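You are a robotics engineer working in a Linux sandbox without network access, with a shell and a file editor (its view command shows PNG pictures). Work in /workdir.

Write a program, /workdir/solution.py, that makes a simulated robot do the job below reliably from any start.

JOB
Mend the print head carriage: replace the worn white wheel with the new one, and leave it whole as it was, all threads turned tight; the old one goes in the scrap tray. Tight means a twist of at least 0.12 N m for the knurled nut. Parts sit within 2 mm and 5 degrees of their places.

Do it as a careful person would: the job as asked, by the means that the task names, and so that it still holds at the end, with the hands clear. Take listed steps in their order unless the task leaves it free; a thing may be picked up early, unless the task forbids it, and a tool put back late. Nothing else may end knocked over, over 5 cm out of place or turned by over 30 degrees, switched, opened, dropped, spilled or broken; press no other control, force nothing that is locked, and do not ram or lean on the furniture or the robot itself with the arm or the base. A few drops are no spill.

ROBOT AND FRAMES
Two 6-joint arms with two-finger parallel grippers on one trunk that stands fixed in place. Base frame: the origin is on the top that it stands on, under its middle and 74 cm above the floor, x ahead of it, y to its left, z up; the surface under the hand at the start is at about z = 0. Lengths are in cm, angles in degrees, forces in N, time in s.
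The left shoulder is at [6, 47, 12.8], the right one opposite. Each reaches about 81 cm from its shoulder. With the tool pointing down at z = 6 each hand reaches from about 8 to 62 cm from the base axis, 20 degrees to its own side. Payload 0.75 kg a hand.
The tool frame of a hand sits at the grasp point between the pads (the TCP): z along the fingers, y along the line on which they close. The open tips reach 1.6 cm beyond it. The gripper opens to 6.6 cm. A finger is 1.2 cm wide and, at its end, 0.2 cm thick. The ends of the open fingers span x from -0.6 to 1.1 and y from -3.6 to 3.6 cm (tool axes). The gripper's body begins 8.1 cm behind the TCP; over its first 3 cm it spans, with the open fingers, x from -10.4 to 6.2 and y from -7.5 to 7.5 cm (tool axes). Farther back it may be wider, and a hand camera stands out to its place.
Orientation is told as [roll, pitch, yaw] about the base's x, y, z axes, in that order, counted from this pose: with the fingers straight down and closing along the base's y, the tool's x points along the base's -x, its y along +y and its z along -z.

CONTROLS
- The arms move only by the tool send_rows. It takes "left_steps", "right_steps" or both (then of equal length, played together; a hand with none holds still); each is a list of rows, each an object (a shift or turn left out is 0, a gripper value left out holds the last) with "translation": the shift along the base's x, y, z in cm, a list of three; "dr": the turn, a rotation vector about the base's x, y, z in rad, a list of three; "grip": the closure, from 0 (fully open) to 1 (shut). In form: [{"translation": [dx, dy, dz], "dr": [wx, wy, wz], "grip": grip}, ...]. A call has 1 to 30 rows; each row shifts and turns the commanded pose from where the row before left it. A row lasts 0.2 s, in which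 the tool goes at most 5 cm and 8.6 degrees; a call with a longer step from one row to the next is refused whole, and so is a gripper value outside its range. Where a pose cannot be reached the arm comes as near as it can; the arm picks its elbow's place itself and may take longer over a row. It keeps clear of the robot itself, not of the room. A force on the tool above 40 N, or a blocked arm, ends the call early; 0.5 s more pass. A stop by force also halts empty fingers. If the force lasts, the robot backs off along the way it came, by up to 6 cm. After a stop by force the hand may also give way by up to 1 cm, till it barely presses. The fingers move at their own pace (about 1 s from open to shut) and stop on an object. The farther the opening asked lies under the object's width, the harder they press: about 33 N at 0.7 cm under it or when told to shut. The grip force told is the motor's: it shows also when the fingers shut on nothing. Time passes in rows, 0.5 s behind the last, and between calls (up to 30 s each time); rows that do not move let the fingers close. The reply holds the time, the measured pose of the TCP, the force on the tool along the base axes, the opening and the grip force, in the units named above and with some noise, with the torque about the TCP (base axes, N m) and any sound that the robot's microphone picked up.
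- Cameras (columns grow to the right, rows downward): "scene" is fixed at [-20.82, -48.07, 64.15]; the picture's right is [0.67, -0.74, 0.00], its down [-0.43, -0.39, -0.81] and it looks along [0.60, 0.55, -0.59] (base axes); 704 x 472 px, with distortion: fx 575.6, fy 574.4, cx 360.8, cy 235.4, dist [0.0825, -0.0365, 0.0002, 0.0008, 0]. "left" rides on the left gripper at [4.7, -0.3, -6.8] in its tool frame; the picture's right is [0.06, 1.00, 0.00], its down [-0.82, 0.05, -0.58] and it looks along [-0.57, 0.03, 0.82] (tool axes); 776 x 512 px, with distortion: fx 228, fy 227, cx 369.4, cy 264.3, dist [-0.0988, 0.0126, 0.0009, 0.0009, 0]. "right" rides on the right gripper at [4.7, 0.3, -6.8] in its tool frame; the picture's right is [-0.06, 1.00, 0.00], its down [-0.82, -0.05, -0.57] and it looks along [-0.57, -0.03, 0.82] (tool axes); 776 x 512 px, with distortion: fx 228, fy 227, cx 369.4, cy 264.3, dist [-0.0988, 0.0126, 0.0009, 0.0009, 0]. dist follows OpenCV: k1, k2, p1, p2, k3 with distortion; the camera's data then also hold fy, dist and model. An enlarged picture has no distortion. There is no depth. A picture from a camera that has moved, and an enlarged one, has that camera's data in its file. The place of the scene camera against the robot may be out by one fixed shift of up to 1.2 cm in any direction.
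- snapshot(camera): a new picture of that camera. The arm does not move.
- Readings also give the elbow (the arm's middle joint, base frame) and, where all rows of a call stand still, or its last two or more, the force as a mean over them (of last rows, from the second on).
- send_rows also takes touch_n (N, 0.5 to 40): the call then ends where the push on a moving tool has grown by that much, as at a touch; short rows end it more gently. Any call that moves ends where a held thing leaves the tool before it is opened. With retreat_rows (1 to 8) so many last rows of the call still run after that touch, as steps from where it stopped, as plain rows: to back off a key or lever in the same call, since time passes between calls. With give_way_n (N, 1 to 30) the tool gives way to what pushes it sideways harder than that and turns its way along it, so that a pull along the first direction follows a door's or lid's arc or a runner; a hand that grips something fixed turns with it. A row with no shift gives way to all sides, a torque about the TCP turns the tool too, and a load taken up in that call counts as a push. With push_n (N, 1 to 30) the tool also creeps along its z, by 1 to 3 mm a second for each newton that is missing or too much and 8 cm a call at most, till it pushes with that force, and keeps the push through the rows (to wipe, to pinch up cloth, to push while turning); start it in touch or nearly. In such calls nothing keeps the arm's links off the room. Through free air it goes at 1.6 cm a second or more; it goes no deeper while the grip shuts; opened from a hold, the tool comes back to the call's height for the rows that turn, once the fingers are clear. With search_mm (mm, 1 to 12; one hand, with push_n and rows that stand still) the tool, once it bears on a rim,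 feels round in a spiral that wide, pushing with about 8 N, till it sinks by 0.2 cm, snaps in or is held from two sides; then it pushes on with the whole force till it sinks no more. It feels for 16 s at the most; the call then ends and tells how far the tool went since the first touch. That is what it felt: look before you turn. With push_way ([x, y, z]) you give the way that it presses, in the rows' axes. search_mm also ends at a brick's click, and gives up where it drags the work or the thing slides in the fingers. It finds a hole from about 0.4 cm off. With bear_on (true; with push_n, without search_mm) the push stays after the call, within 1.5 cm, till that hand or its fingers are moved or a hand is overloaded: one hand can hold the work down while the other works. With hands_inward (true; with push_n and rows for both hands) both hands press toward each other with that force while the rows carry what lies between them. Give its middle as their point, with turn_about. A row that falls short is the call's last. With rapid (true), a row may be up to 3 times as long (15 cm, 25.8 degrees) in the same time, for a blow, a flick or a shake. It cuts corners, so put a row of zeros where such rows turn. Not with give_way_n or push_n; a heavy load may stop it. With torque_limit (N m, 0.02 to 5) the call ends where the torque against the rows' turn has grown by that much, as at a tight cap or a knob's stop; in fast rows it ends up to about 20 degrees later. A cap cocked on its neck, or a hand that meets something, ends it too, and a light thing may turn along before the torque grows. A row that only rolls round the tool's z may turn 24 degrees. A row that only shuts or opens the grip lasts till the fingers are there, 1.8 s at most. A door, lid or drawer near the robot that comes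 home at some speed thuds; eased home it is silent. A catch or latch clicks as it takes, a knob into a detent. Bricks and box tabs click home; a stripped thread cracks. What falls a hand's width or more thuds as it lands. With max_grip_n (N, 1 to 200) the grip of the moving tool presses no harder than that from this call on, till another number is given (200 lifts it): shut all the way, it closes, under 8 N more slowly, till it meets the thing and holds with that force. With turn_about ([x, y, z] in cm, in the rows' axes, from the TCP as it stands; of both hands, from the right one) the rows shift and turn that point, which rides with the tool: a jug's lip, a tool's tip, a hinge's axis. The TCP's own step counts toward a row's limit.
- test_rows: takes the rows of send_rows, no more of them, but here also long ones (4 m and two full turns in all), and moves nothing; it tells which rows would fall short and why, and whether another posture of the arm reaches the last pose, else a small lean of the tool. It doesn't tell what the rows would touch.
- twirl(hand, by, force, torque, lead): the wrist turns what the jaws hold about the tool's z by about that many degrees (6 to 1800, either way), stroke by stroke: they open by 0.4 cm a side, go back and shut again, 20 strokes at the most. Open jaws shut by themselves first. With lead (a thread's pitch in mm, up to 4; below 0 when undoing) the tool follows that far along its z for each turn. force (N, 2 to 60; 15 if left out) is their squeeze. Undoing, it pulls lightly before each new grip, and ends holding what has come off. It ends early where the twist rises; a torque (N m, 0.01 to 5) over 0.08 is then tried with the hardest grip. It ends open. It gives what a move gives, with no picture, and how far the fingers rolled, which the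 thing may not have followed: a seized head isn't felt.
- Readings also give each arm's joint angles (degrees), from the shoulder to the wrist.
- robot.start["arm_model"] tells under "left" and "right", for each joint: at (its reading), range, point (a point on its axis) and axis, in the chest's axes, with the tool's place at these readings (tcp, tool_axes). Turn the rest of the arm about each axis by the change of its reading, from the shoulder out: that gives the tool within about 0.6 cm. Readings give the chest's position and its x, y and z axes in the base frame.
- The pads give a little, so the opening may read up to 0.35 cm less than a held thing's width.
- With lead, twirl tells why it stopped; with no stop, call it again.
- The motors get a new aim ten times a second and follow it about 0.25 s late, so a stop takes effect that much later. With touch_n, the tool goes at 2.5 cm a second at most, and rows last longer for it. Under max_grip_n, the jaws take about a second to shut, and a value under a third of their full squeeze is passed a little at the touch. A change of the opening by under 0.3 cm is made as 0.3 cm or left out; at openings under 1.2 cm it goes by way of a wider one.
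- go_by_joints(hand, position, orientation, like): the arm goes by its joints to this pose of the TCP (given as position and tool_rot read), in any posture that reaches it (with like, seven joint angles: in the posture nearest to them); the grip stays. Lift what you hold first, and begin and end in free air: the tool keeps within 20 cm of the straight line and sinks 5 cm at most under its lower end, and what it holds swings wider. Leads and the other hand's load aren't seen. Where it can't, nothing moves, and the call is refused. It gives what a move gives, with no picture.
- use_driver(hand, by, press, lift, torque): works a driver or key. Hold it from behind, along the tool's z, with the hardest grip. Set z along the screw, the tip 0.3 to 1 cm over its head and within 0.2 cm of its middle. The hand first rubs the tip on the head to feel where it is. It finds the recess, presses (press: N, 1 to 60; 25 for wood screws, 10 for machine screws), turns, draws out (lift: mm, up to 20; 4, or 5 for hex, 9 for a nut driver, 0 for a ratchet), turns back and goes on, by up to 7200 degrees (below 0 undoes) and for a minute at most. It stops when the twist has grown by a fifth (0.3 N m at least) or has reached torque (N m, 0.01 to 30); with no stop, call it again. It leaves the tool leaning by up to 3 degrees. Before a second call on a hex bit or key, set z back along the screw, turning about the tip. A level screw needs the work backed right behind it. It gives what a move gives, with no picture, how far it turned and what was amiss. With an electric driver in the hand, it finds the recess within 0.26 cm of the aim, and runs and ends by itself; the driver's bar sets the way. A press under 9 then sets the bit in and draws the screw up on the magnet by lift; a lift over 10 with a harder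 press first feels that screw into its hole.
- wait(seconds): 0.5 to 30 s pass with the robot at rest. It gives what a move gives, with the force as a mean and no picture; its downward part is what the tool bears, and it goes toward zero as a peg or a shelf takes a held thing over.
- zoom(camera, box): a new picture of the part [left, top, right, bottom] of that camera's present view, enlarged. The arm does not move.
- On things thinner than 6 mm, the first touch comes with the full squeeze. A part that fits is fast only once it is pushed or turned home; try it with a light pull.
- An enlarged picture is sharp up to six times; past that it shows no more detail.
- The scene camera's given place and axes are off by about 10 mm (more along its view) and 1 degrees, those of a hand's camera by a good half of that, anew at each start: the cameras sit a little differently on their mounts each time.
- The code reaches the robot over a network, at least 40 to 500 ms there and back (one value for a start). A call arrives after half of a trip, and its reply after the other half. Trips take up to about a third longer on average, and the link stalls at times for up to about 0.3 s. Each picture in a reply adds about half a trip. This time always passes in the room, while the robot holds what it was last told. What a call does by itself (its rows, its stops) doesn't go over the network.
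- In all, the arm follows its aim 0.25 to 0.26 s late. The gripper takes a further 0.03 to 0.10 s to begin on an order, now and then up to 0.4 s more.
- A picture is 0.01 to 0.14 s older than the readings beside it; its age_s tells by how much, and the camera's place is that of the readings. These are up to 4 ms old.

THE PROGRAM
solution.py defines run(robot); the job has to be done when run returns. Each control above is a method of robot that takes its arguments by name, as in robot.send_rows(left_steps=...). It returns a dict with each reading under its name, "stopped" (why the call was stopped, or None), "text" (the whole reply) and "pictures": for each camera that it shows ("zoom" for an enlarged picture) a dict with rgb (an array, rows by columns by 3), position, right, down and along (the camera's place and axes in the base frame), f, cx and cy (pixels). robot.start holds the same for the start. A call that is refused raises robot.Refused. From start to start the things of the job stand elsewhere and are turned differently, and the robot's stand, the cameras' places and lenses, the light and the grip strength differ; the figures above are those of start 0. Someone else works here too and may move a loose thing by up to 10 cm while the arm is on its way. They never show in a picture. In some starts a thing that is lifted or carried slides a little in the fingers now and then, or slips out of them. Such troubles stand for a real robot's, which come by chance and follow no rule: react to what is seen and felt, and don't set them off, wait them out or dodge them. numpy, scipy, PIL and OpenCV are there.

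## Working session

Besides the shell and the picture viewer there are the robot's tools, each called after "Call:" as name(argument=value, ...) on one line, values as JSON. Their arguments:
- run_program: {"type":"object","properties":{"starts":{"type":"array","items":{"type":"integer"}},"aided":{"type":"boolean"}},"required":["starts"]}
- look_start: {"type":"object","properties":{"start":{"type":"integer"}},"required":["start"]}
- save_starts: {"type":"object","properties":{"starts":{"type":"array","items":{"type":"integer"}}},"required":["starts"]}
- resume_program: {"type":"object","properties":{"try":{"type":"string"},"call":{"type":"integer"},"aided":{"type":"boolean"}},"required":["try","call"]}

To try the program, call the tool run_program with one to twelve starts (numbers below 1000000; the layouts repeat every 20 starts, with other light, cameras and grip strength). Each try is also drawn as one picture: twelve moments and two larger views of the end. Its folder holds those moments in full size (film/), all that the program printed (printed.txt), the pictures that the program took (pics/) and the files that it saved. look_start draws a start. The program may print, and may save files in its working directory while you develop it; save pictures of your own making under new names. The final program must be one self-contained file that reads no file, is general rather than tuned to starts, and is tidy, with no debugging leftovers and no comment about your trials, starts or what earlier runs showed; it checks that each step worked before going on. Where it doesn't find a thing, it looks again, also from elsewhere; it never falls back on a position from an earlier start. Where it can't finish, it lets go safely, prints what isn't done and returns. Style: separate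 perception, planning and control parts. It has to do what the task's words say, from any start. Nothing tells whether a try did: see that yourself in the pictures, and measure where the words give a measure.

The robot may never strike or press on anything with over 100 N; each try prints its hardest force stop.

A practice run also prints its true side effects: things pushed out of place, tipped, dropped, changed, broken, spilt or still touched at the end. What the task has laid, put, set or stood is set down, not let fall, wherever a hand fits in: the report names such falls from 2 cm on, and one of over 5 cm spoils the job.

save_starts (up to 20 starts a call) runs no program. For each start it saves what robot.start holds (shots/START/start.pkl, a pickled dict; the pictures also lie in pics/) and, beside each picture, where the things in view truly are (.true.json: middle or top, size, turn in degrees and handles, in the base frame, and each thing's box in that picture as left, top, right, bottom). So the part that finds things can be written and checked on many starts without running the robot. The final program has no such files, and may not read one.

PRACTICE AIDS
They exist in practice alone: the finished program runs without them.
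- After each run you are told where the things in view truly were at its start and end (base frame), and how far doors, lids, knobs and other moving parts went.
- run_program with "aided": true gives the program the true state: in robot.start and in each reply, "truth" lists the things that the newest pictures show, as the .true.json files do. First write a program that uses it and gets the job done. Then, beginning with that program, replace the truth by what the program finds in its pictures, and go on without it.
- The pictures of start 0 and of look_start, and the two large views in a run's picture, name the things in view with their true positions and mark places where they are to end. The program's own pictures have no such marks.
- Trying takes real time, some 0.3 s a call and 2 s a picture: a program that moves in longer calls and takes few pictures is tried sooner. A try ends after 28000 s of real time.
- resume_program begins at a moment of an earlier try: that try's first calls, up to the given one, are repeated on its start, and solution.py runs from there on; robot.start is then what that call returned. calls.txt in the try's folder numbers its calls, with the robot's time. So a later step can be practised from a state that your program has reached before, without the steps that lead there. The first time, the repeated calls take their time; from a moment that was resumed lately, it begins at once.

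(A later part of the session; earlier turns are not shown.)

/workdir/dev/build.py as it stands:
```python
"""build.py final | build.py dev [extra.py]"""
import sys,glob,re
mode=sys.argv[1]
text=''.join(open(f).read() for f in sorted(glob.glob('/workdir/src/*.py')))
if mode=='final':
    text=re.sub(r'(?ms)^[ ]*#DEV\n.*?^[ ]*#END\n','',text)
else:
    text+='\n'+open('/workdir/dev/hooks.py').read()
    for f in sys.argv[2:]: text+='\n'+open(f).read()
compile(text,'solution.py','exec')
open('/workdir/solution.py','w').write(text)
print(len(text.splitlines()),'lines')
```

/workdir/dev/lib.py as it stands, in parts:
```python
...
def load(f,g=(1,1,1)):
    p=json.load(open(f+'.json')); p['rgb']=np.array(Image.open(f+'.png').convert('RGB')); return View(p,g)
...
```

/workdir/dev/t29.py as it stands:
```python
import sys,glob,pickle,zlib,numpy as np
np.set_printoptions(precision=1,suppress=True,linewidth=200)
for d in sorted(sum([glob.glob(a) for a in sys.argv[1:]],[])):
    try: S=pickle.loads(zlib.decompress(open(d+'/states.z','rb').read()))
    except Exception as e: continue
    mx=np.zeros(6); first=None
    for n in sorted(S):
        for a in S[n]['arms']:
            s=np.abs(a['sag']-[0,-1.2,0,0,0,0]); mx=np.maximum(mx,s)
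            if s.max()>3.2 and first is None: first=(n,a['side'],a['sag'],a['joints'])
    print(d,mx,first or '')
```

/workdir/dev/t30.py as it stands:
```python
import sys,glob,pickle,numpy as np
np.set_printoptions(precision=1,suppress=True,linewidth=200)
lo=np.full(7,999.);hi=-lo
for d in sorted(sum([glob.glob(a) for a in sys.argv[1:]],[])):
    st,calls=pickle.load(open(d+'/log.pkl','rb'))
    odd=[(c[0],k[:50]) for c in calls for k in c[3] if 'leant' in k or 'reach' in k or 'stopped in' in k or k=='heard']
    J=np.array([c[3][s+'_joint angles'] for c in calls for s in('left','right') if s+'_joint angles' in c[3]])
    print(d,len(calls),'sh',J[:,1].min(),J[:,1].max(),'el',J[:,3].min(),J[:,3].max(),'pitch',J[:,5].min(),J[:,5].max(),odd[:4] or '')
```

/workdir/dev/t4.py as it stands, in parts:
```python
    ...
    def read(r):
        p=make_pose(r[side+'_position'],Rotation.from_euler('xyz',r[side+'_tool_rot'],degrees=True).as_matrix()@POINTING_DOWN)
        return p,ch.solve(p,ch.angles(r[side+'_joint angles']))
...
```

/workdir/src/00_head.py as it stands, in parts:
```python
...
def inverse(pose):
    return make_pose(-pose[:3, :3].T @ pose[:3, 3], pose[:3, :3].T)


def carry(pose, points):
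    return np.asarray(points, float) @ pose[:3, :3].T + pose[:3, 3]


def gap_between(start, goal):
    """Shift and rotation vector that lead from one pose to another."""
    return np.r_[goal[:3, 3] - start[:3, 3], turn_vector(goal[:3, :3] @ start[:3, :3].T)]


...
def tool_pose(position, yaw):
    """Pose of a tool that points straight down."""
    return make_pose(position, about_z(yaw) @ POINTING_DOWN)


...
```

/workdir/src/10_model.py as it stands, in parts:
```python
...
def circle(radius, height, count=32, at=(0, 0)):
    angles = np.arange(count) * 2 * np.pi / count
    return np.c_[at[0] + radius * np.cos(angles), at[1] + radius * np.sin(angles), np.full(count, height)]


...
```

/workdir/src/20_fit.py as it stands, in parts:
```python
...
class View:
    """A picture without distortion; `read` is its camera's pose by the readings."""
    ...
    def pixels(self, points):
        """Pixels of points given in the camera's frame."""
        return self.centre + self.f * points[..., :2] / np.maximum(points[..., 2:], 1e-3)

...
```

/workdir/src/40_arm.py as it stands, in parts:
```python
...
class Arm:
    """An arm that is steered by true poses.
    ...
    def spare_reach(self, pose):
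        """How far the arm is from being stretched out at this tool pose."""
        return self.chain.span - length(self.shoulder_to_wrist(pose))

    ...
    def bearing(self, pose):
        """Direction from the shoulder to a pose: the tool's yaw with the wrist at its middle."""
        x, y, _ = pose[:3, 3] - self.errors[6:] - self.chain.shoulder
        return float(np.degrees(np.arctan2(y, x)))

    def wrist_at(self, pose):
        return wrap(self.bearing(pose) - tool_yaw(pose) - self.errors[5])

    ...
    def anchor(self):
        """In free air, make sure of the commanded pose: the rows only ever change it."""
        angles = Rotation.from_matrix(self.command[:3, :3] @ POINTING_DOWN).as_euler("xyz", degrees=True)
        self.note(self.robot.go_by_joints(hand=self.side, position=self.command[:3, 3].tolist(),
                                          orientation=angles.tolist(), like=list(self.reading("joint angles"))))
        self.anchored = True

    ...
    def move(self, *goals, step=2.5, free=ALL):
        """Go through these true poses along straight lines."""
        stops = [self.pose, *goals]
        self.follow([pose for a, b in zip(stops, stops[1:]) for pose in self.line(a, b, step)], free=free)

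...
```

```bash
cd /workdir && grep -E "lay nut 3|examine nut 3" runs/026_start128/notes.txt | head -3; grep -A70 "pick up nut 3" runs/026_start128/notes.txt | head -60 | cut -c1-200; cat dev/calls.py; tail -30 runs/026_start128/calls.txt | cut -c1-200
```

```text
264 432s lay nut 3 left [11.14 -6.16  1.84] -43.51 0.64 room 1.67 spare 6.46
273 448s examine nut 3 0.92 118 [11.03 -6.13  0.2 ] up 1.00
727 1064s examine nut 3 0.63 74 [11.18 -6.   -0.15] up 1.00
722 1052s === pick up nut 3
726 1064s scan [11.03 -6.13] tray None
727 1064s examine nut 3 0.63 74 [11.18 -6.   -0.15] up 1.00
729 1069s examine failed nut 3 []
729 1069s TROUBLE pick up nut 3 nut 3 is not where it was
730 1072s === find nut 3
733 1078s scan [12. -6.] tray None
735 1081s scan [20.18 -6.  ] tray None
737 1084s scan [12.  3.] tray None
738 1084s examine failed nut 3 []
740 1087s scan [21.86 14.07] tray [25.3  18.58]
741 1087s examine failed nut 3 []
743 1091s scan [12. -6.] tray None
747 1099s scan [ 12. -15.] tray None
748 1099s examine nut 3 0.64 63 [  4.22 -12.87   0.06] up 1.00
748 1099s === pick up nut 3
751 1110s stop the arm fell short
751 1110s TROUBLE pick up nut 3 the arm fell short
752 1111s === pick up nut 3
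754 1114s stop the arm fell short
754 1114s TROUBLE pick up nut 3 the arm fell short
755 1114s === pick up nut 3
757 1116s stop the arm fell short
757 1116s TROUBLE pick up nut 3 the arm fell short
758 1118s === pick up nut 3
760 1120s stop the arm fell short
760 1120s TROUBLE pick up nut 3 the arm fell short
761 1120s === pick up nut 3
763 1123s stop the arm fell short
763 1123s TROUBLE pick up nut 3 the arm fell short
766 1131s === end
import sys,pickle,numpy as np
np.set_printoptions(precision=2,suppress=True,linewidth=220)
st,calls=pickle.load(open(sys.argv[1]+'/log.pkl','rb')); a,b=int(sys.argv[2]),int(sys.argv[3])
for n,name,k,r in calls:
    if not a<=n<=b or name!='send_rows': continue
    side='left' if 'left_steps' in k else 'right'; rows=k[side+'_steps']
    t=np.sum([x.get('translation',[0,0,0]) for x in rows],0); d=np.degrees(np.sum([x.get('dr',[0,0,0]) for x in rows],0))
    tr=''
    if len(sys.argv)>4:
        T=r.get('truth') or []; T=T if isinstance(T,list) else sum(T.values(),[])
        tr=[(x['centre'],x['tilt']) for x in T if sys.argv[4] in x['name']]
    print(n,'%.0f'%r['time'],side[0],len(rows),t,d.round(1),rows[-1].get('grip',''),'->',r[side+'_position'],r[side+'_tool_rot'],np.array(r[side+'_joint angles'])[[0,1,3,4,5,6]],'w',r[side+'_grip_width'],'F',r[side+'_ft_force'],r['stopped'] or '',r.get('sound',''),tr)
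737 1083.8 s zoom
738 1084.3 s zoom
739 1086.9 s send_rows
740 1087.2 s zoom
741 1087.8 s zoom
742 1090.7 s send_rows
743 1091.0 s zoom
744 1094.5 s send_rows
745 1095.8 s send_rows
746 1098.6 s send_rows
747 1098.8 s zoom
748 1099.5 s zoom
749 1102.8 s send_rows
750 1104.1 s send_rows
751 1110.3 s send_rows
752 1111.2 s send_rows
753 1112.1 s send_rows
754 1113.5 s send_rows
755 1114.4 s send_rows
756 1115.4 s send_rows
757 1116.5 s send_rows
758 1117.5 s send_rows
759 1118.4 s send_rows
760 1119.6 s send_rows
761 1120.5 s send_rows
762 1121.5 s send_rows
763 1122.8 s send_rows
764 1123.8 s send_rows
765 1130.5 s send_rows
766 1131.4 s send_rows
```

View /workdir/runs/026_start128/film.png

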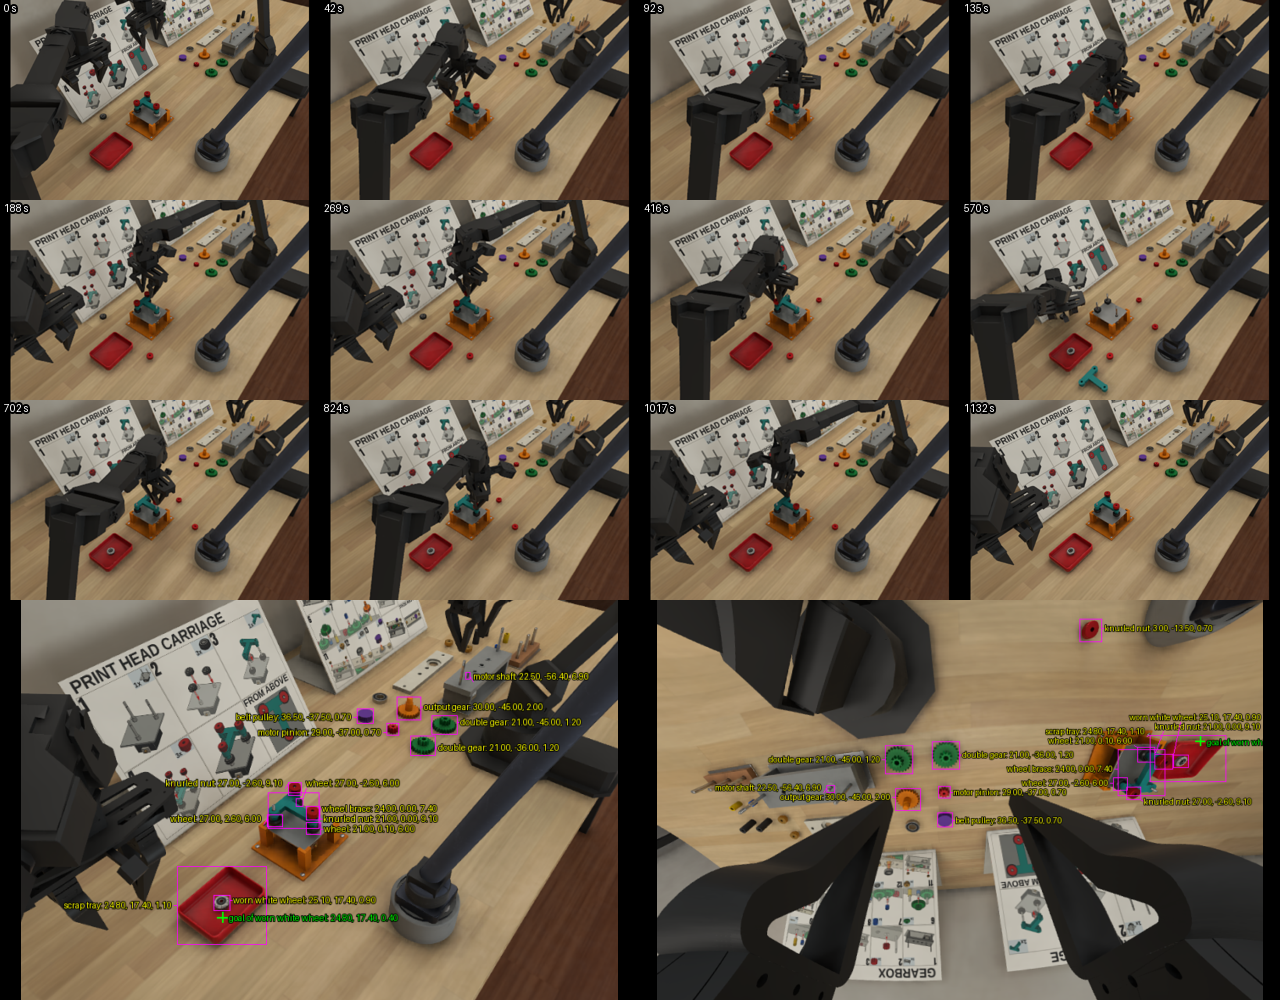

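```bash
cd /workdir && python3 dev/calls.py runs/026_start128 742 766 | cut -c1-230; python3 - <<'EOF'
import pickle,numpy as np
st,calls=pickle.load(open('/workdir/runs/026_start128/log.pkl','rb'))
for s in('left','right'): print(s,st['arm_model'][s]['range'])
r=[c for c in calls if c[0]==751][0][3]
print({k:v for k,v in r.items() if not k.startswith(('left_','right_'))})
EOF
grep -n -i "reach\|short" runs/026_start128/printed.txt | head -3; ls runs/026_start128 | grep -v "^v0\|^map\|^state"
```

```text
742 1091 l 10 [-10.14 -19.13   6.07] [ 0.2  0.4 -2.5]  -> [11.67, -3.53, 21.21] [2.7, 2.4, 60.1] [ 82.2  33.4  44.    3.8 102.4 143. ] w 6.56 F [-2.5, 15.7, -6.8]   
744 1094 l 12 [ 4.55 38.6   5.8 ] [ -4.4  -4.1 -60.1]  -> [16.26, 34.34, 27.53] [-2.7, 2.5, -0.5] [ 46.5 -36.4 112.9   3.8 103.2  46.9] w 6.56 F [0.8, -4.4, 3.9]   
745 1096 r 1 [0 0 0] [0. 0. 0.] 0.0 -> [15.53, -36.25, 26.6] [0.6, -1.5, -5.0] [ 49.8 -41.1 117.1  -0.9 102.6  54.5] w 6.6 F [-0.9, -0.8, -1.4]   
746 1099 r 10 [-2.73 21.59 -6.04] [-1.7  0.7 31.8]  -> [12.91, -15.24, 20.33] [-1.3, 0.1, 25.8] [ 78.2  -5.5 101.2  -0.7  85.5  52.4] w 6.6 F [-0.8, -6.3, -3.8]   
749 1103 r 8 [  2.87 -21.44   6.03] [  1.1  -0.5 -30.7]  -> [15.58, -35.94, 26.65] [0.4, -1.6, -4.0] [ 50.5 -40.5 116.7  -1.1 102.5  54.2] w 6.6 F [0.5, 3.8, 3.6]   
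750 1104 l 1 [0 0 0] [0. 0. 0.] 0.4175757575757576 -> [16.2, 34.5, 27.45] [-2.5, 2.7, -0.4] [ 46.3 -36.5 113.1   3.8 103.4  46.7] w 3.86 F [-1.1, -1.9, 1.0]   
751 1110 l 30 [-12.46 -42.07 -11.5 ] [ -20.3  -20.4 -187. ]  -> [6.33, -1.61, 16.9] [7.7, -6.1, -163.8] [ 88.   19.4  75.5   4.   76.2 -76.1] w 3.86 F [1.8, 10.0, -2.5]   
752 1111 l 1 [ 0.71 -0.18  0.72] [-0.9 -0.1  0.2]  -> [6.34, -1.84, 17.05] [8.3, -6.1, -164.9] [ 88.   19.6  75.    4.1  76.  -77.1] w 3.86 F [0.4, 1.7, -1.5]   
753 1112 l 1 [0 0 0] [0. 0. 0.] 0.4175757575757576 -> [6.35, -1.85, 17.06] [8.3, -6.1, -164.9] [ 88.   19.6  74.9   4.1  76.  -77.2] w 3.86 F [0.5, 6.7, -2.7]   
754 1114 l 9 [-4.35 -9.67 -2.26] [ -6.   -8.4 -45.2]  -> [6.34, -3.53, 17.09] [9.9, -5.2, -172.4] [ 88.   22.4  70.6   4.2  76.6 -84.6] w 3.86 F [0.4, 11.4, -3.1]   
755 1114 l 1 [0.72 0.01 0.88] [-0.9 -0.1  0.5]  -> [6.38, -3.59, 17.25] [10.0, -5.1, -172.7] [ 88.   22.5  70.2   4.1  76.9 -84.8] w 3.86 F [0.6, -0.4, -1.0]   
756 1115 l 1 [0 0 0] [0. 0. 0.] 0.4175757575757576 -> [6.38, -3.64, 17.27] [10.2, -5.1, -172.7] [ 88.   22.5  70.2   4.1  76.7 -84.8] w 3.86 F [0.3, -3.9, -0.7]   
757 1116 l 8 [-4.38 -7.88 -2.8 ] [ -3.8  -7.1 -37. ]  -> [6.2, -4.57, 17.23] [11.0, -4.4, -176.9] [ 88.2  24.2  67.7   4.2  77.1 -88.9] w 3.86 F [0.2, 9.9, -2.3]   
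758 1118 l 1 [0.73 0.09 0.71] [-0.6 -0.   0.7]  -> [6.23, -4.56, 17.25] [10.9, -4.4, -177.1] [ 88.1  24.2  67.6   4.2  77.2 -89.1] w 3.86 F [-0.7, 6.2, -5.2]   
759 1118 l 1 [0 0 0] [0. 0. 0.] 0.4175757575757576 -> [6.24, -4.54, 17.27] [10.9, -4.4, -177.2] [ 88.1  24.2  67.5   4.2  77.3 -89.2] w 3.86 F [-0.3, 5.6, -3.4]   
760 1120 l 7 [-4.25 -6.89 -2.88] [ -2.9  -6.2 -32.6]  -> [6.18, -5.25, 17.27] [11.5, -3.7, 179.0] [ 88.2  25.7  65.2   4.3  77.8 -93. ] w 3.86 F [0.7, 10.7, -2.8]   
761 1120 l 1 [0.74 0.14 0.61] [-0.5  0.   0.8]  -> [6.25, -5.25, 17.36] [11.3, -3.7, 178.6] [ 88.1  25.7  64.9   4.3  78.3 -93.5] w 3.86 F [-0.8, 8.1, -4.0]   
762 1122 l 1 [0 0 0] [0. 0. 0.] 0.4175757575757576 -> [6.27, -5.26, 17.43] [11.3, -3.7, 178.5] [ 88.1  25.7  64.8   4.3  78.4 -93.5] w 3.86 F [-0.5, 8.8, -3.2]   
763 1123 l 7 [-4.41 -6.19 -2.6 ] [ -2.8  -5.6 -28.7]  -> [6.06, -6.26, 17.4] [12.2, -2.6, 173.5] [ 88.4  27.6  61.9   4.3  78.8 -98.2] w 3.86 F [1.6, 12.7, -2.5]   
764 1124 l 1 [0.59 0.23 0.8 ] [-0.7 -0.   0.9]  -> [6.07, -6.25, 17.41] [12.1, -2.7, 173.5] [ 88.3  27.7  61.8   4.4  78.9 -98.3] w 3.86 F [0.5, -1.1, -0.8]   
765 1130 l 30 [ 9.63 41.2   8.96] [ 22.1  22.5 184.4]  -> [15.69, 34.76, 27.87] [-0.5, 3.3, -0.6] [ 48.1 -36.1 112.1   2.9 105.9  48.2] w 3.86 F [1.7, -2.8, 3.7]   
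766 1131 l 1 [-0. -0.  0.] [ 0. -0.  0.]  -> [15.68, 34.89, 27.89] [-0.6, 3.2, -0.4] [ 47.8 -36.4 112.3   2.9 105.9  48.2] w 3.86 F [2.0, -3.1, 4.2]   
left [[-175.0, 175.0], [-104.0, 70.0], [0.0, 0.0], [2.0, 178.0], [-175.0, 175.0], [-105.0, 126.0], [-175.0, 175.0]]
right [[-175.0, 175.0], [-104.0, 70.0], [0.0, 0.0], [2.0, 178.0], [-175.0, 175.0], [-105.0, 126.0], [-175.0, 175.0]]
{'stopped': None, 'time': 1110.3, 'left hand out of reach, approached as far as the arm can': "row 27 (row 27: the arm would meet the robot's body; short by 1.1 cm and 5.0 degrees)", "left joints allow a turn about the tool's z of": [0.0, -250.0], 'chest position': [0.01, -0.0, 12.81], 'chest axes': [[1.0, 0.0, 0.0], [0.0, 1.0, 0.0], [0.0, 0.0, 1.0]]}
2:Trouble (pick up nut 3): the arm fell short
3:Trouble (pick up nut 3): the arm fell short
4:Trouble (pick up nut 3): the arm fell short
calls.txt
film
film.png
log.pkl
notes.txt
pics
printed.txt
solution.py
```

```bash
cd /workdir && cat > /tmp/m.py <<'EOF'
exec(open('/workdir/dev/again.py').read())
f='start0/pics/000_scene'; p=json.load(open(f+'.json')); p['rgb']=np.array(Image.open(f+'.png').convert('RGB')); v=View(p)
im=np.ascontiguousarray(v.rgb.astype(np.uint8)[:,:,::-1]); im=cv2.resize(im,None,fx=1.6,fy=1.6)
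def P(x): return tuple((v.pixels(carry(inverse(v.read),x))*1.6).astype(int))
for x in range(-15,21,5):
    for y in range(-20,21,5):
        cv2.circle(im,P((x,y,0)),2,(0,255,255) if x==0 or y==0 else (0,255,0),-1)
for z in range(0,50,5): cv2.circle(im,P((0,0,z)),3,(255,0,255),-1)
cv2.imwrite('view/m1.png',im)
EOF
python3 /tmp/m.py; cat dev/exp_head.py | head -30
```

```text
import pickle
class Log:
    def __init__(s,robot): s.r=robot; s.start=robot.start; s.Refused=robot.Refused; s.calls=[]; s.n=0
    def __getattr__(s,name):
        def f(**k):
            r=getattr(s.r,name)(**k); s.n+=1
            s.calls.append((s.n,name,k,{a:b for a,b in r.items() if a!='pictures'})); return r
        return f
    def save(s): pickle.dump(({a:b for a,b in s.start.items() if a!='pictures'},s.calls),open('log.pkl','wb'))
def rpose(r,h): return make_pose(r[h+'_position'],Rotation.from_euler('xyz',r[h+'_tool_rot'],degrees=True).as_matrix()@POINTING_DOWN)
def proj(p,X):
    d=np.array(X)-p['position']; z=d@p['along']; x,y=d@p['right']/z,d@p['down']/z
    r2=x*x+y*y; k=1+p['dist'][0]*r2+p['dist'][1]*r2*r2
    return p['cx']+p['f']*x*k,p['cy']+p['f']*y*k
```

View /workdir/view/m1.png

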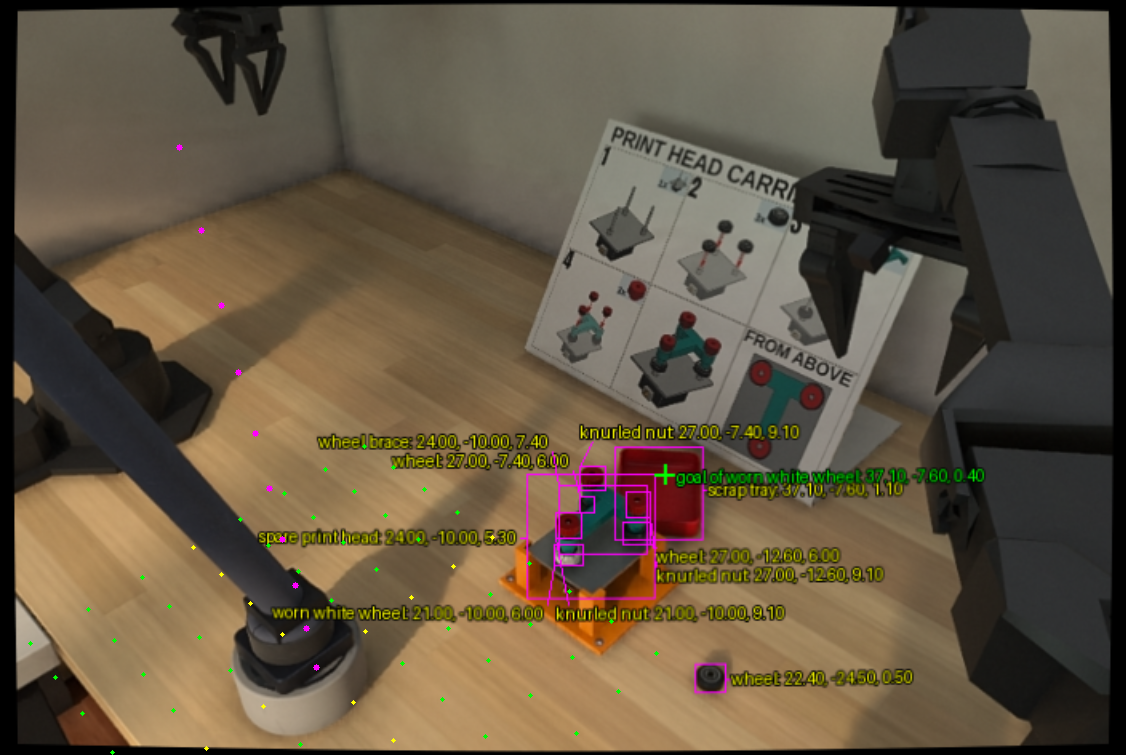

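```bash
cd /workdir && cat > dev/x5.py <<'EOF'
def run(robot):
    import re
    out=[]
    for side in('left','right'):
        arm=Arm(robot,side); arm.anchor(); sg=1 if side=='left' else -1
        arm.move(tool_pose((24,sg*22,24),0),step=4)
        for z in(2,7,14.5,21):
            for y in range(-20,21,4):
                for yaw in range(0,360,45):
                    a=tool_pose((19,y,z),yaw); b=tool_pose((4,y,z),yaw)
                    if side=='right' and z!=7: continue
                    if arm.spare_reach(a)<1: continue
                    w=arm.wrist_at(b); byaw=arm.bearing(b)-w
                    c=arm.command; g=gap_between(c,tool_pose((19,y,z),0))
                    rows=[{'translation':g[:3].tolist(),'dr':g[3:].tolist()},{'dr':[0,0,float(np.radians(byaw))]}]+[{'translation':[-0.8,0,0]}]*28
                    r=robot.test_rows(**{side+'_steps':rows}); out.append((side,z,y,yaw,w,r['text']))
        arm.move(tool_pose((17,sg*35,27),0),step=4)
    pickle.dump(out,open('mast.pkl','wb')); print(len(out)); print(out[len(out)//4][-1][:600])
EOF
python3 dev/build.py dev dev/x5.py
```

```text
2075 lines
```

Call:
run_program(starts=[128], aided=true)

```text
start 128: the program ran to its end; ended at 76 s after 302 calls; force stops 0; side effects: none; picture: runs/027_start128/film.png
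truly, at the start (base frame, cm): wheel middle [38.2, 8.5, 0.5], turned 159.0 degrees; wheel middle [27.0, 2.6, 6.0], turned -90.0 degrees; wheel middle [27.0, -2.6, 6.0], turned -90.0 degrees; wheel brace middle [24.0, 0.0, 7.4], turned -90.0 degrees; knurled nut middle [21.0, 0.0, 9.1], turned -90.0 degrees; knurled nut middle [27.0, 2.6, 9.1], turned -90.0 degrees; knurled nut middle [27.0, -2.6, 9.1], turned -90.0 degrees; worn white wheel middle [21.0, 0.0, 6.0], turned -90.0 degrees; scrap top [25.0, 17.0, 0.4], turned -90.0 degrees; scrap tray middle [25.0, 17.0, 1.1], turned -90.0 degrees; carriage leaflet middle [51.4, -6.1, 13.3], turned -90.0 degrees; spare print head middle [24.0, 0.0, 5.3], turned -90.0 degrees; motor pinion middle [29.0, -37.0, 0.7], turned -90.0 degrees; belt pulley middle [36.5, -37.5, 0.7], turned -90.0 degrees; double gear middle [21.0, -36.0, 1.2], turned -90.0 degrees; output gear middle [30.0, -45.0, 2.0], turned -90.0 degrees
truly, at the end (base frame, cm): wheel middle [38.2, 8.5, 0.5], turned 159.0 degrees; wheel middle [27.0, 2.6, 6.0], turned -90.0 degrees; wheel middle [27.0, -2.6, 6.0], turned -90.0 degrees; wheel brace middle [24.0, 0.0, 7.4], turned -90.0 degrees; knurled nut middle [21.0, 0.0, 9.1], turned -90.0 degrees; knurled nut middle [27.0, 2.6, 9.1], turned -90.0 degrees; knurled nut middle [27.0, -2.6, 9.1], turned -90.0 degrees; worn white wheel middle [21.0, 0.0, 6.0], turned -90.0 degrees; scrap top [25.0, 17.0, 0.4], turned -90.0 degrees; double gear middle [21.0, -36.0, 1.2], turned -90.0 degrees; double gear middle [21.0, -45.0, 1.2], turned -90.0 degrees; motor pinion middle [29.0, -37.0, 0.7], turned -90.0 degrees; motor shaft middle [22.5, -56.4, 6.9], turned to -0.0 degrees (shut 0.0, open 360.0);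 output gear middle [30.0, -45.0, 2.0], turned -90.0 degrees; scrap tray middle [25.0, 17.0, 1.1], turned -90.0 degrees; belt pulley middle [36.5, -37.5, 0.7], turned -90.0 degrees
truly, parts that move: motor shaft turns from 0 (shut) to 360 (open) degrees: -0 at the start, -0 to -0 on the way, -0 at the end
296
left hand would fall short: row 2, 3, 4, 5, 6, 7, 8, 9, 10, 11, 12, 13, 14, 15, 16, 17, 18, 19, 20, 21, 22, 23, 24, 25, 26, 27, 28, 29, 30 (row 2: joint 6 at its end (1 is at the shoulder); short by 0.2 cm and 18.0 degrees; no clear posture reaches the last pose from here)
```

```bash
cd /workdir && python3 - <<'EOF'
import pickle,re,collections
out=pickle.load(open('runs/027_start128/mast.pkl','rb'))
print(collections.Counter(re.sub(r'[\d.]+(, [\d]+)*','N',o[-1])[:150] for o in out).most_common(8))
T=collections.defaultdict(dict)
for side,z,y,yaw,w,t in out:
    m=re.search(r'\(row (\d+): ([^;]*)',t)
    T[side,z,y][yaw]='  .  ' if not m else ('%4.1f%s'%(19-0.8*(int(m[1])-2),'b' if 'body' in m[2] else 'j' if 'joint' in m[2] else '?'))
print(' '*16,'  '.join('%5d'%a for a in range(0,360,45)))
for k,v in T.items(): print('%-16s'%(k,) if 0 else '%5s %4.1f %4d '%k,'  '.join(v.get(a,'     ') for a in range(0,360,45)))
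EOF
```

```text
[("left hand would fall short: row N (row N: the arm would meet the robot's body; short by N cm and N degrees; no clear posture reaches the last pose fro", 115), ('every row is in reach', 103), ("right hand would fall short: row N (row N: the arm would meet the robot's body; short by N cm and N degrees; no clear posture reaches the last pose fr", 34), ('left hand would fall short: row N (row N: joint N at its end (N is at the shoulder); short by N cm and N degrees; no clear posture reaches the last po', 15), ('left hand would fall short: row N (row N: joint N at its end (N is at the shoulder); short by N cm and N degrees; another posture of the arm reaches t', 14), ("left hand would fall short: row N (row N: the arm would meet the robot's body; short by N cm and N degrees; another posture of the arm reaches the las", 5), ('right hand would fall short: row N (row N: joint N at its end (N is at the shoulder); short by N cm and N degrees; no clear posture reaches the last p', 5), ('right hand would fall short: row N (row N: joint N at its end (N is at the shoulder); short by N cm and N degrees; another posture of the arm reaches ', 3)]
                     0     45     90    135    180    225    270    315
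 left  2.0   -8   5.4b   6.2b  19.0j   8.6b   6.2b   6.2b   2.2b   1.4b
 left  2.0   -4   6.2b   9.4b  19.0j   8.6b   9.4b   9.4b   9.4b   7.0b
 left  2.0    0   7.8b   9.4b  19.0j   9.4b  11.8b   9.4b  10.2b   8.6b
 left  2.0    4   6.2b   7.0b  19.0j   9.4b  10.2b   8.6b   9.4b   9.4b
 left  2.0    8   5.4b   1.4b  19.0j   6.2b   6.2b   9.4b   3.0b   6.2b
 left  2.0   12    .      .    19.0j    .      .      .     2.2b    .  
 left  2.0   16    .      .    19.0j    .      .      .      .      .  
 left  2.0   20    .      .    19.0j    .      .      .      .      .  
 left  7.0   -8   2.2b   3.0b  19.0j   7.0b   2.2b   3.0b  -0.2b  -0.2b
 left  7.0   -4   3.8b   7.0b  19.0j   7.0b   7.8b   7.0b   7.0b   4.6b
 left  7.0    0   5.4b   6.2b  19.0j   6.2b   9.4b   7.0b   7.8b   6.2b
 left  7.0    4   4.6b   3.8b  19.0j   7.0b   7.8b   7.0b   7.0b   7.0b
 left  7.0    8   2.2b  -1.8b  19.0j   3.0b   3.0b   7.0b   1.4b   3.0b
 left  7.0   12    .      .    19.0j    .      .      .    -0.2b    .  
 left  7.0   16    .      .    19.0j    .      .      .      .      .  
 left  7.0   20    .      .    19.0j    .      .      .      .      .  
 left 14.5   -4   1.4b   3.8b  19.0j   4.6b   5.4b   3.8b   3.0b   2.2b
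 left 14.5    0   3.0b   3.0b  19.0j   2.2b   7.0b   2.2b   4.6b   3.0b
 left 14.5    4   1.4b   1.4b  19.0j   3.8b   5.4b   4.6b   3.0b   3.8b
 left 14.5    8  -1.0b    .    19.0j   0.6b  -1.0b   4.6b  -1.8b   0.6b
 left 14.5   12    .      .    19.0j    .      .      .    -2.6b    .  
 left 14.5   16    .      .    19.0j    .      .      .      .      .  
 left 14.5   20    .      .    19.0j    .      .      .      .      .  
 left 21.0    0   0.6b   0.6b  19.0j   0.6b   5.4b   0.6b   2.2b   0.6b
 left 21.0    4  -1.0b  -0.2b  19.0j   1.4b   3.8b   2.2b   1.4b   1.4b
 left 21.0    8  -3.4b    .    19.0j  -1.0b  -3.4b   2.2b  -3.4b  -1.8b
 left 21.0   12    .      .    19.0j    .      .      .      .      .  
 left 21.0   16    .      .    19.0j    .      .      .      .      .  
 left 21.0   20    .      .    19.0j    .      .      .      .      .  
right  7.0  -20    .      .      .      .      .      .    19.0j    .  
right  7.0  -16    .      .      .      .      .      .    19.0j    .  
right  7.0  -12    .      .    -0.2b    .      .      .    19.0j    .  
right  7.0   -8   2.2b   3.0b   1.4b   7.0b   3.0b   3.0b  19.0j  -3.4b
right  7.0   -4   4.6b   7.0b   7.0b   7.0b   7.8b   7.0b  19.0j   3.8b
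right  7.0    0   5.4b   6.2b   7.8b   6.2b  10.2b   6.2b  19.0j   6.2b
right  7.0    4   3.8b   4.6b   7.0b   7.0b   7.8b   7.0b  19.0j   7.0b
right  7.0    8   3.0b  -0.2b  -0.2b   3.0b   3.0b   7.0b  19.0j   3.0b
```

```bash
cd /workdir && for d in runs/009_* runs/019_* runs/020_* runs/021_* runs/026_*; do if [ -f $d/notes.txt ]; then grep -h "TROUBLE" $d/notes.txt | head -2 | sed "s|^|${d:5} |" ; else grep -h Trouble $d/printed.txt | head -2 | sed "s|^|${d:5} |"; fi; done | cut -c1-150; cat dev/t28.py | head -30
```

```text
019_start46 402 676s TROUBLE pick up the new wheel the new wheel is not where it was
019_start48 454 631s TROUBLE pick up the brace the brace is not where it was
019_start53 543 726s TROUBLE pick up nut 2 the fingers did not close on nut 2
019_start53 548 732s TROUBLE pick up nut 2 nut 2 is not where it was
019_start57 534 684s TROUBLE pick up nut 2 the fingers did not close on nut 2
020_start76 421 530s TROUBLE pick up the new wheel the new wheel has moved
021_start106 Trouble (pick up nut 1): nut 1 is not where it was
021_start107 Trouble (pick up nut 1): nut 1 has moved
026_start122 571 768s TROUBLE pick up nut 2 nut 2 is not where it was
026_start128 729 1069s TROUBLE pick up nut 3 nut 3 is not where it was
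026_start128 751 1110s TROUBLE pick up nut 3 the arm fell short
import sys,re,numpy as np
for d in sys.argv[1:]:
    ins=[]; cur=None
    for l in open(d+'/notes.txt'):
        w=l.split()
        if len(w)<3: continue
        if '===' in l:
            if cur: ins.append(cur)
            cur=None
            if 'put on' in l: cur=[w[-1][:2],0]
        if w[2]=='over': cur[1]+=1
        if w[2]=='held':
            g=np.array(l.split('[')[1].split(']')[0].split(),float); sh=float(l.split('[')[0].split()[-2])
            if np.abs(g[:3]).max()>2.2 or np.abs(g[3:]).max()>4 or sh<0.6: print('   ',d[-7:],l.strip()[:140])
        if w[2] in('caught','stop'): print('   ',d[-7:],l.strip()[:140])
        if w[2]=='inspect' and (w[3]=='failed' or float(w[4])<0.7 or float(w[-1])>0.2): print('   ',d[-7:],l.strip()[:140])
        if w[2]=='seated' and float(l.split('[')[0].split()[-2])<0.65: print('   ',d[-7:],l.strip()[:140])
        if w[2]=='examine' and w[3]!='failed' and float(l.split('[')[0].split()[-2])<0.65: print('   ',d[-7:],l.strip()[:140])
        if w[2]=='fingers' and float(w[4])<0.8: print('   ',d[-7:],l.strip()[:140])
    print(d[-7:],'insert tries',[i[1] for i in ins])
```

```bash
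cd /workdir && python3 - <<'EOF'
import re,glob,numpy as np
for d in sorted(glob.glob('runs/019*')+glob.glob('runs/020*')+glob.glob('runs/026*')):
    last={}; laid=[]
    for l in open(d+'/notes.txt'):
        m=re.match(r'(\d+) \S+ examine (nut \d|the [a-z ]+?) ([\d.]+) (\d+) \[(.*?)\]',l)
        if m and float(m[3])>0.5:
            p=np.array(m[5].split(),float)[:2]
            if m[2] in last and np.linalg.norm(p-last[m[2]])>1.5: print(d[5:],m[2],last[m[2]],'->',p,round(np.linalg.norm(p-last[m[2]]),1))
            last[m[2]]=p
        m=re.match(r'\d+ \S+ lay (nut \d|the brace) (\w+) \[(.*?)\]',l)
        if m: laid.append(np.array(m[3].split(),float)[:2].round().astype(int).tolist())
    if '026' in d: print('   laid',laid)
EOF
python3 dev/t28.py runs/026_* | cut -c1-150 | grep -v examine; python3 dev/t29.py runs/026_* 2>&1 | tail -14 | cut -c1-160; python3 dev/t30.py runs/026_* 2>&1 | tail -14 | cut -c1-200
```

```text
019_start46 the new wheel [14.96 14.91] -> [ 9.01 19.04] 7.2
019_start48 the brace [11.22 20.09] -> [14.26 27.63] 8.1
019_start53 nut 2 [18.04  4.15] -> [20.8  -1.88] 6.6
019_start57 nut 2 [ 21.88 -21.89] -> [ 22.67 -23.28] 1.6
019_start57 nut 2 [ 22.67 -23.28] -> [ 25.04 -27.43] 4.8
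020_start55 the new wheel [13.66 10.14] -> [11.49  9.65] 2.2
020_start75 the new wheel [13.7 10.1] -> [11.57  9.77] 2.2
020_start76 the new wheel [ 28.28 -11.73] -> [ 24.8 -18.2] 7.3
   laid [[22, 4], [16, 2], [15, -21], [33, -24]]
   laid [[21, -14], [29, -13], [17, 13], [20, 22]]
026_start122 nut 2 [ 20.16 -16.07] -> [ 15.46 -13.43] 5.4
   laid [[27, -18], [20, -16], [19, 5], [34, -24]]
   laid [[20, 12], [21, -13], [14, -4], [13, 5]]
   laid [[19, -4], [13, -2], [35, 21], [37, 30]]
   laid [[27, -13], [21, -14], [13, 11], [12, 20]]
   laid [[14, -6], [15, 21], [34, 21], [37, 30]]
   laid [[19, 11], [20, -12], [15, 4], [13, -5]]
026_start128 nut 3 [11.18 -6.  ] -> [  4.22 -12.87] 9.8
   laid [[15, 12], [23, -13], [11, -6], [12, 21]]
   laid [[29, -13], [15, -12], [15, 12], [14, 21]]
   laid [[20, -17], [15, -4], [17, 3], [11, -13]]
   laid [[20, -12], [15, -6], [20, 12], [14, 3]]
tart120 insert tries [1, 1, 1, 1, 1]
tart121 insert tries [1, 3, 2, 1, 2]
    tart122 257 390s held nut 3 0.78 121 [-0.6  0.1  8.6 -0.  16.9  0.1] [0.21 0.01 2.76] 17.35
    tart122 319 464s inspect 0.99 0.64 inn [-0.2 -0.5  0.   0.5 -0.3 -0. ] car [-0.6  0.3 -0.  -0.   0.   0.5] up 0.01
    tart122 321 465s inspect 0.99 0.67 inn [-0.3 -0.6  0.1  0.4 -0.3 -0. ] car [-0.5  0.4 -0.  -0.   0.   0.7] up 0.00
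tart122 insert tries [1, 1, 4, 1, 2]
    tart123 255 382s inspect 0.98 0.65 inn [-0.4  0.3 -0.9 -0.2 -0.3  0. ] car [-0.3 -0.6  0.1  0.   0.2 -0.4] up 0.11
    tart123 277 420s inspect 0.99 0.66 inn [-0.3  0.1 -0.1 -0.2 -0.2 -0.1] car [-0.2 -0.3  0.2 -0.   0.2 -0.4] up 0.11
    tart123 347 493s inspect 0.81 0.84 inn [ 1.1  0.7  1.  -0.   0.8 -0. ] car [-2.8  0.   1.8  0.   1.5 -0. ] up 0.25
    tart123 361 506s inspect 0.87 0.45 inn [ 0.   0.9 -0.6 -0.   0.9 -0.1] car [-0.7  0.1 -0.  -0.   0.   0.1] up 0.04
    tart123 363 507s inspect 0.87 0.51 inn [ 0.5  0.1 -0.5 -0.1  0.7 -0. ] car [-0.6  0.1 -0.  -0.   0.  -0.1] up 0.04
    tart123 365 508s inspect 0.88 0.68 inn [ 0.8 -0.1  0.  -0.2  0.5 -0.1] car [-0.3 -0.   0.  -0.   0.   0.4] up 0.05
    tart123 367 509s inspect 0.89 0.60 inn [ 0.5 -0.  -0.3 -0.   0.5 -0. ] car [-0.2 -0.2  0.1  0.   0.   0.4] up 0.06
    tart123 369 510s inspect 0.89 0.61 inn [ 0.1 -0.6  0.2  0.4  0.3  0.1] car [-0.1 -0.1  0.1  0.   0.   0.3] up 0.08
    tart123 371 511s inspect 0.90 0.55 inn [ 0.2 -0.3  0.2  0.3  0.3 -0. ] car [-0.2 -0.4  0.1  0.   0.   0.4] up 0.09
    tart123 373 512s inspect 0.89 0.53 inn [ 0.3 -0.7  0.1  0.3  0.1  0. ] car [-0.2 -0.2  0.1  0.   0.   0.3] up 0.11
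    tart123 375 513s inspect 0.90 0.44 inn [ 0.2 -0.5  0.2  0.3  0.2  0. ] car [-0.2 -0.2  0.1  0.   0.   0.2] up 0.11
    tart123 450 594s inspect 0.77 0.82 inn [ 0.6 -1.1  0.4  0.4  0.6 -0. ] car [-2.8 -0.1  1.1  0.7  2.   0.4] up 0.21
    tart123 468 620s inspect 1.00 0.99 inn [ 0.4  0.2 -0.5 -0.4 -0.8  0.2] car [-0.2 -0.2  1.5  0.2  1.5 -0.2] up 0.23
    tart123 507 666s inspect 0.96 0.58 inn [-0.8  0.4  0.6  0.2 -0.5 -0. ] car [ 0.3 -0.4  0.3 -0.1  0.1 -0.4] up 0.11
    tart123 745 1003s held nut 3 0.71 140 [-0.1  0.2  3.5 -0.1  0.6  0. ] [0.15 0.02 2.11] 0.66
tart123 insert tries [1, 1, 1, 1, 1]
    tart124 30 31s fingers right 0.75
    tart124 175 276s inspect 1.00 0.68 inn [ 0.2 -0.2  0.2  0.3  0.2  0.1] car [-0.3 -0.2  0.1 -0.   0.   0.1] up 0.04
    tart124 179 279s inspect 0.99 0.66 inn [ 0.2 -0.3  0.3  0.4  0.2 -0.3] car [-0.5 -0.3 -0.  -0.   0.   0.4] up 0.04
    tart124 328 494s inspect 1.00 0.66 inn [-0.6 -0.3  0.   0.1 -0.2 -0.1] car [-0.5  0.3 -0.  -0.   0.1  0.1] up 0.02
    tart124 330 496s inspect 1.00 0.65 inn [-0.2 -0.   0.1  0.1 -0.2 -0. ] car [-0.5  0.2 -0.   0.   0.1  0.1] up 0.02
tart124 insert tries [1, 1, 1, 1, 2]
    tart125 493 686s held nut 1 0.71 137 [ 0.5  0.1  2.7  0.3  2.4 -0. ] [0.4  0.01 2.24] 2.59
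tart125 insert tries [1, 2, 1, 2, 2]
    tart126 19 18s fingers right 0.68
    tart126 25 24s fingers right 0.79
    tart126 377 501s inspect 0.99 0.69 inn [-0.2  0.3  0.  -0.1 -0.1  0. ] car [ 0.1 -0.3  0.1 -0.   0.   0.1] up 0.11
    tart126 428 556s inspect 1.00 0.69 inn [-0.   0.1 -0.  -0.   0.  -0. ] car [ 0.3 -0.4  0.1  0.   0.1  0. ] up 0.11
tart126 insert tries [1, 1, 2, 1, 1]
    tart127 608 925s held nut 2 0.71 142 [ 0.   0.   2.4 -0.1  1.2  0. ] [0.26 0.   2.1 ] 1.15
tart127 insert tries [2, 2, 1, 1, 1]
    tart128 333 518s inspect 1.00 0.61 inn [ 0.1 -0.4  0.1  0.2 -0.2  0.1] car [ 0.1  0.   0.  -0.   0.1  0.1] up 0.04
    tart128 337 520s inspect 1.00 0.62 inn [-0.2 -0.   0.2  0.3 -0.1  0.1] car [ 0.1  0.   0.  -0.   0.1  0.2] up 0.02
    tart128 751 1110s stop the arm fell short
    tart128 754 1114s stop the arm fell short
    tart128 757 1116s stop the arm fell short
    tart128 760 1120s stop the arm fell short
    tart128 763 1123s stop the arm fell short
tart128 insert tries [2, 1, 1, 1]
tart129 insert tries [1, 1, 1, 1, 1]
    tart130 339 543s inspect 0.99 0.67 inn [ 0.1 -0.8 -0.4  0.5 -0.1  0. ] car [-0.6  0.1  0.  -0.   0.1 -0. ] up 0.03
    tart130 341 545s inspect 0.99 0.59 inn [-0.1 -0.4 -0.1  0.5 -0.1  0. ] car [-0.6  0.2 -0.  -0.   0.   0.1] up 0.04
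    tart130 343 546s inspect 0.99 0.65 inn [-0.2 -0.7  0.   0.3 -0.2  0. ] car [-0.3  0.5 -0.  -0.   0.  -0.2] up 0.02
    tart130 355 556s inspect 0.97 0.68 inn [-0.6 -0.3 -0.   0.2 -0.2  0.1] car [-0.2  0.5  0.1 -0.   0.   0. ] up 0.07
tart130 insert tries [1, 1, 1, 2, 2]
    tart131 212 376s held nut 2 0.85 159 [ 0.1 -0.   2.7  0.2  2.   0. ] [ 0.22 -0.    2.22] 2.00
    tart131 465 794s held the brace 0.96 304 [-1.2 -0.1  4.1  0.2 -5.1  0.6] [-0.53 -0.01  2.62] 5.26
tart131 insert tries [1, 1, 1, 1, 2]
runs/026_start120 [0.5 1.2 1.2 0.2 0.6 1. ] 
runs/026_start121 [0.5 1.2 1.4 0.3 1.2 0.5] 
runs/026_start122 [0.5 1.  1.3 0.2 0.5 0.4] 
runs/026_start123 [0.4 1.1 1.4 0.4 1.2 0.7] 
runs/026_start124 [0.5 1.4 1.6 0.2 0.4 0.8] 
runs/026_start125 [1.  1.  1.4 0.4 1.  0.6] 
runs/026_start126 [0.7 1.  1.5 0.2 0.7 1.7] 
runs/026_start127 [1.  1.3 1.4 0.3 0.8 0.4] 
runs/026_start128 [0.8 1.4 1.7 0.3 0.4 0.6] 
runs/026_start129 [0.7 0.8 0.8 0.2 0.6 0.9] 
runs/026_start130 [0.3 1.3 1.4 0.3 0.9 0.6] 
runs/026_start131 [0.6 0.9 0.9 0.3 0.8 0.5] 
runs/026_start120 779 sh -39.6 48.1 el 14.1 136.1 pitch 43.1 119.9 
runs/026_start121 846 sh -39.1 33.0 el 49.7 131.8 pitch 44.1 107.4 
runs/026_start122 824 sh -40.3 56.2 el 31.8 120.7 pitch 45.9 114.1 
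runs/026_start123 851 sh -38.2 46.7 el 42.3 115.9 pitch 50.3 108.9 
runs/026_start124 807 sh -38.0 41.0 el 51.5 137.9 pitch 43.6 108.9 
runs/026_start125 861 sh -39.2 32.3 el 52.1 133.8 pitch 45.8 108.7 
runs/026_start126 804 sh -37.9 42.7 el 38.4 134.3 pitch 34.4 109.1 
runs/026_start127 841 sh -39.5 42.3 el 43.6 116.1 pitch 52.5 113.7 
runs/026_start128 766 sh -41.3 42.1 el 42.3 134.9 pitch 34.8 111.8 [(751, 'left hand out of reach, approached as far as the a'), (754, 'left hand out of reach, approached as far as the a'), (757, 'lef
runs/026_start129 818 sh -38.2 32.6 el 51.0 133.5 pitch 46.9 110.5 
runs/026_start130 824 sh -38.9 57.1 el 34.3 121.0 pitch 48.6 108.9 
runs/026_start131 832 sh -39.1 49.9 el 42.4 120.6 pitch 50.4 111.1 
```

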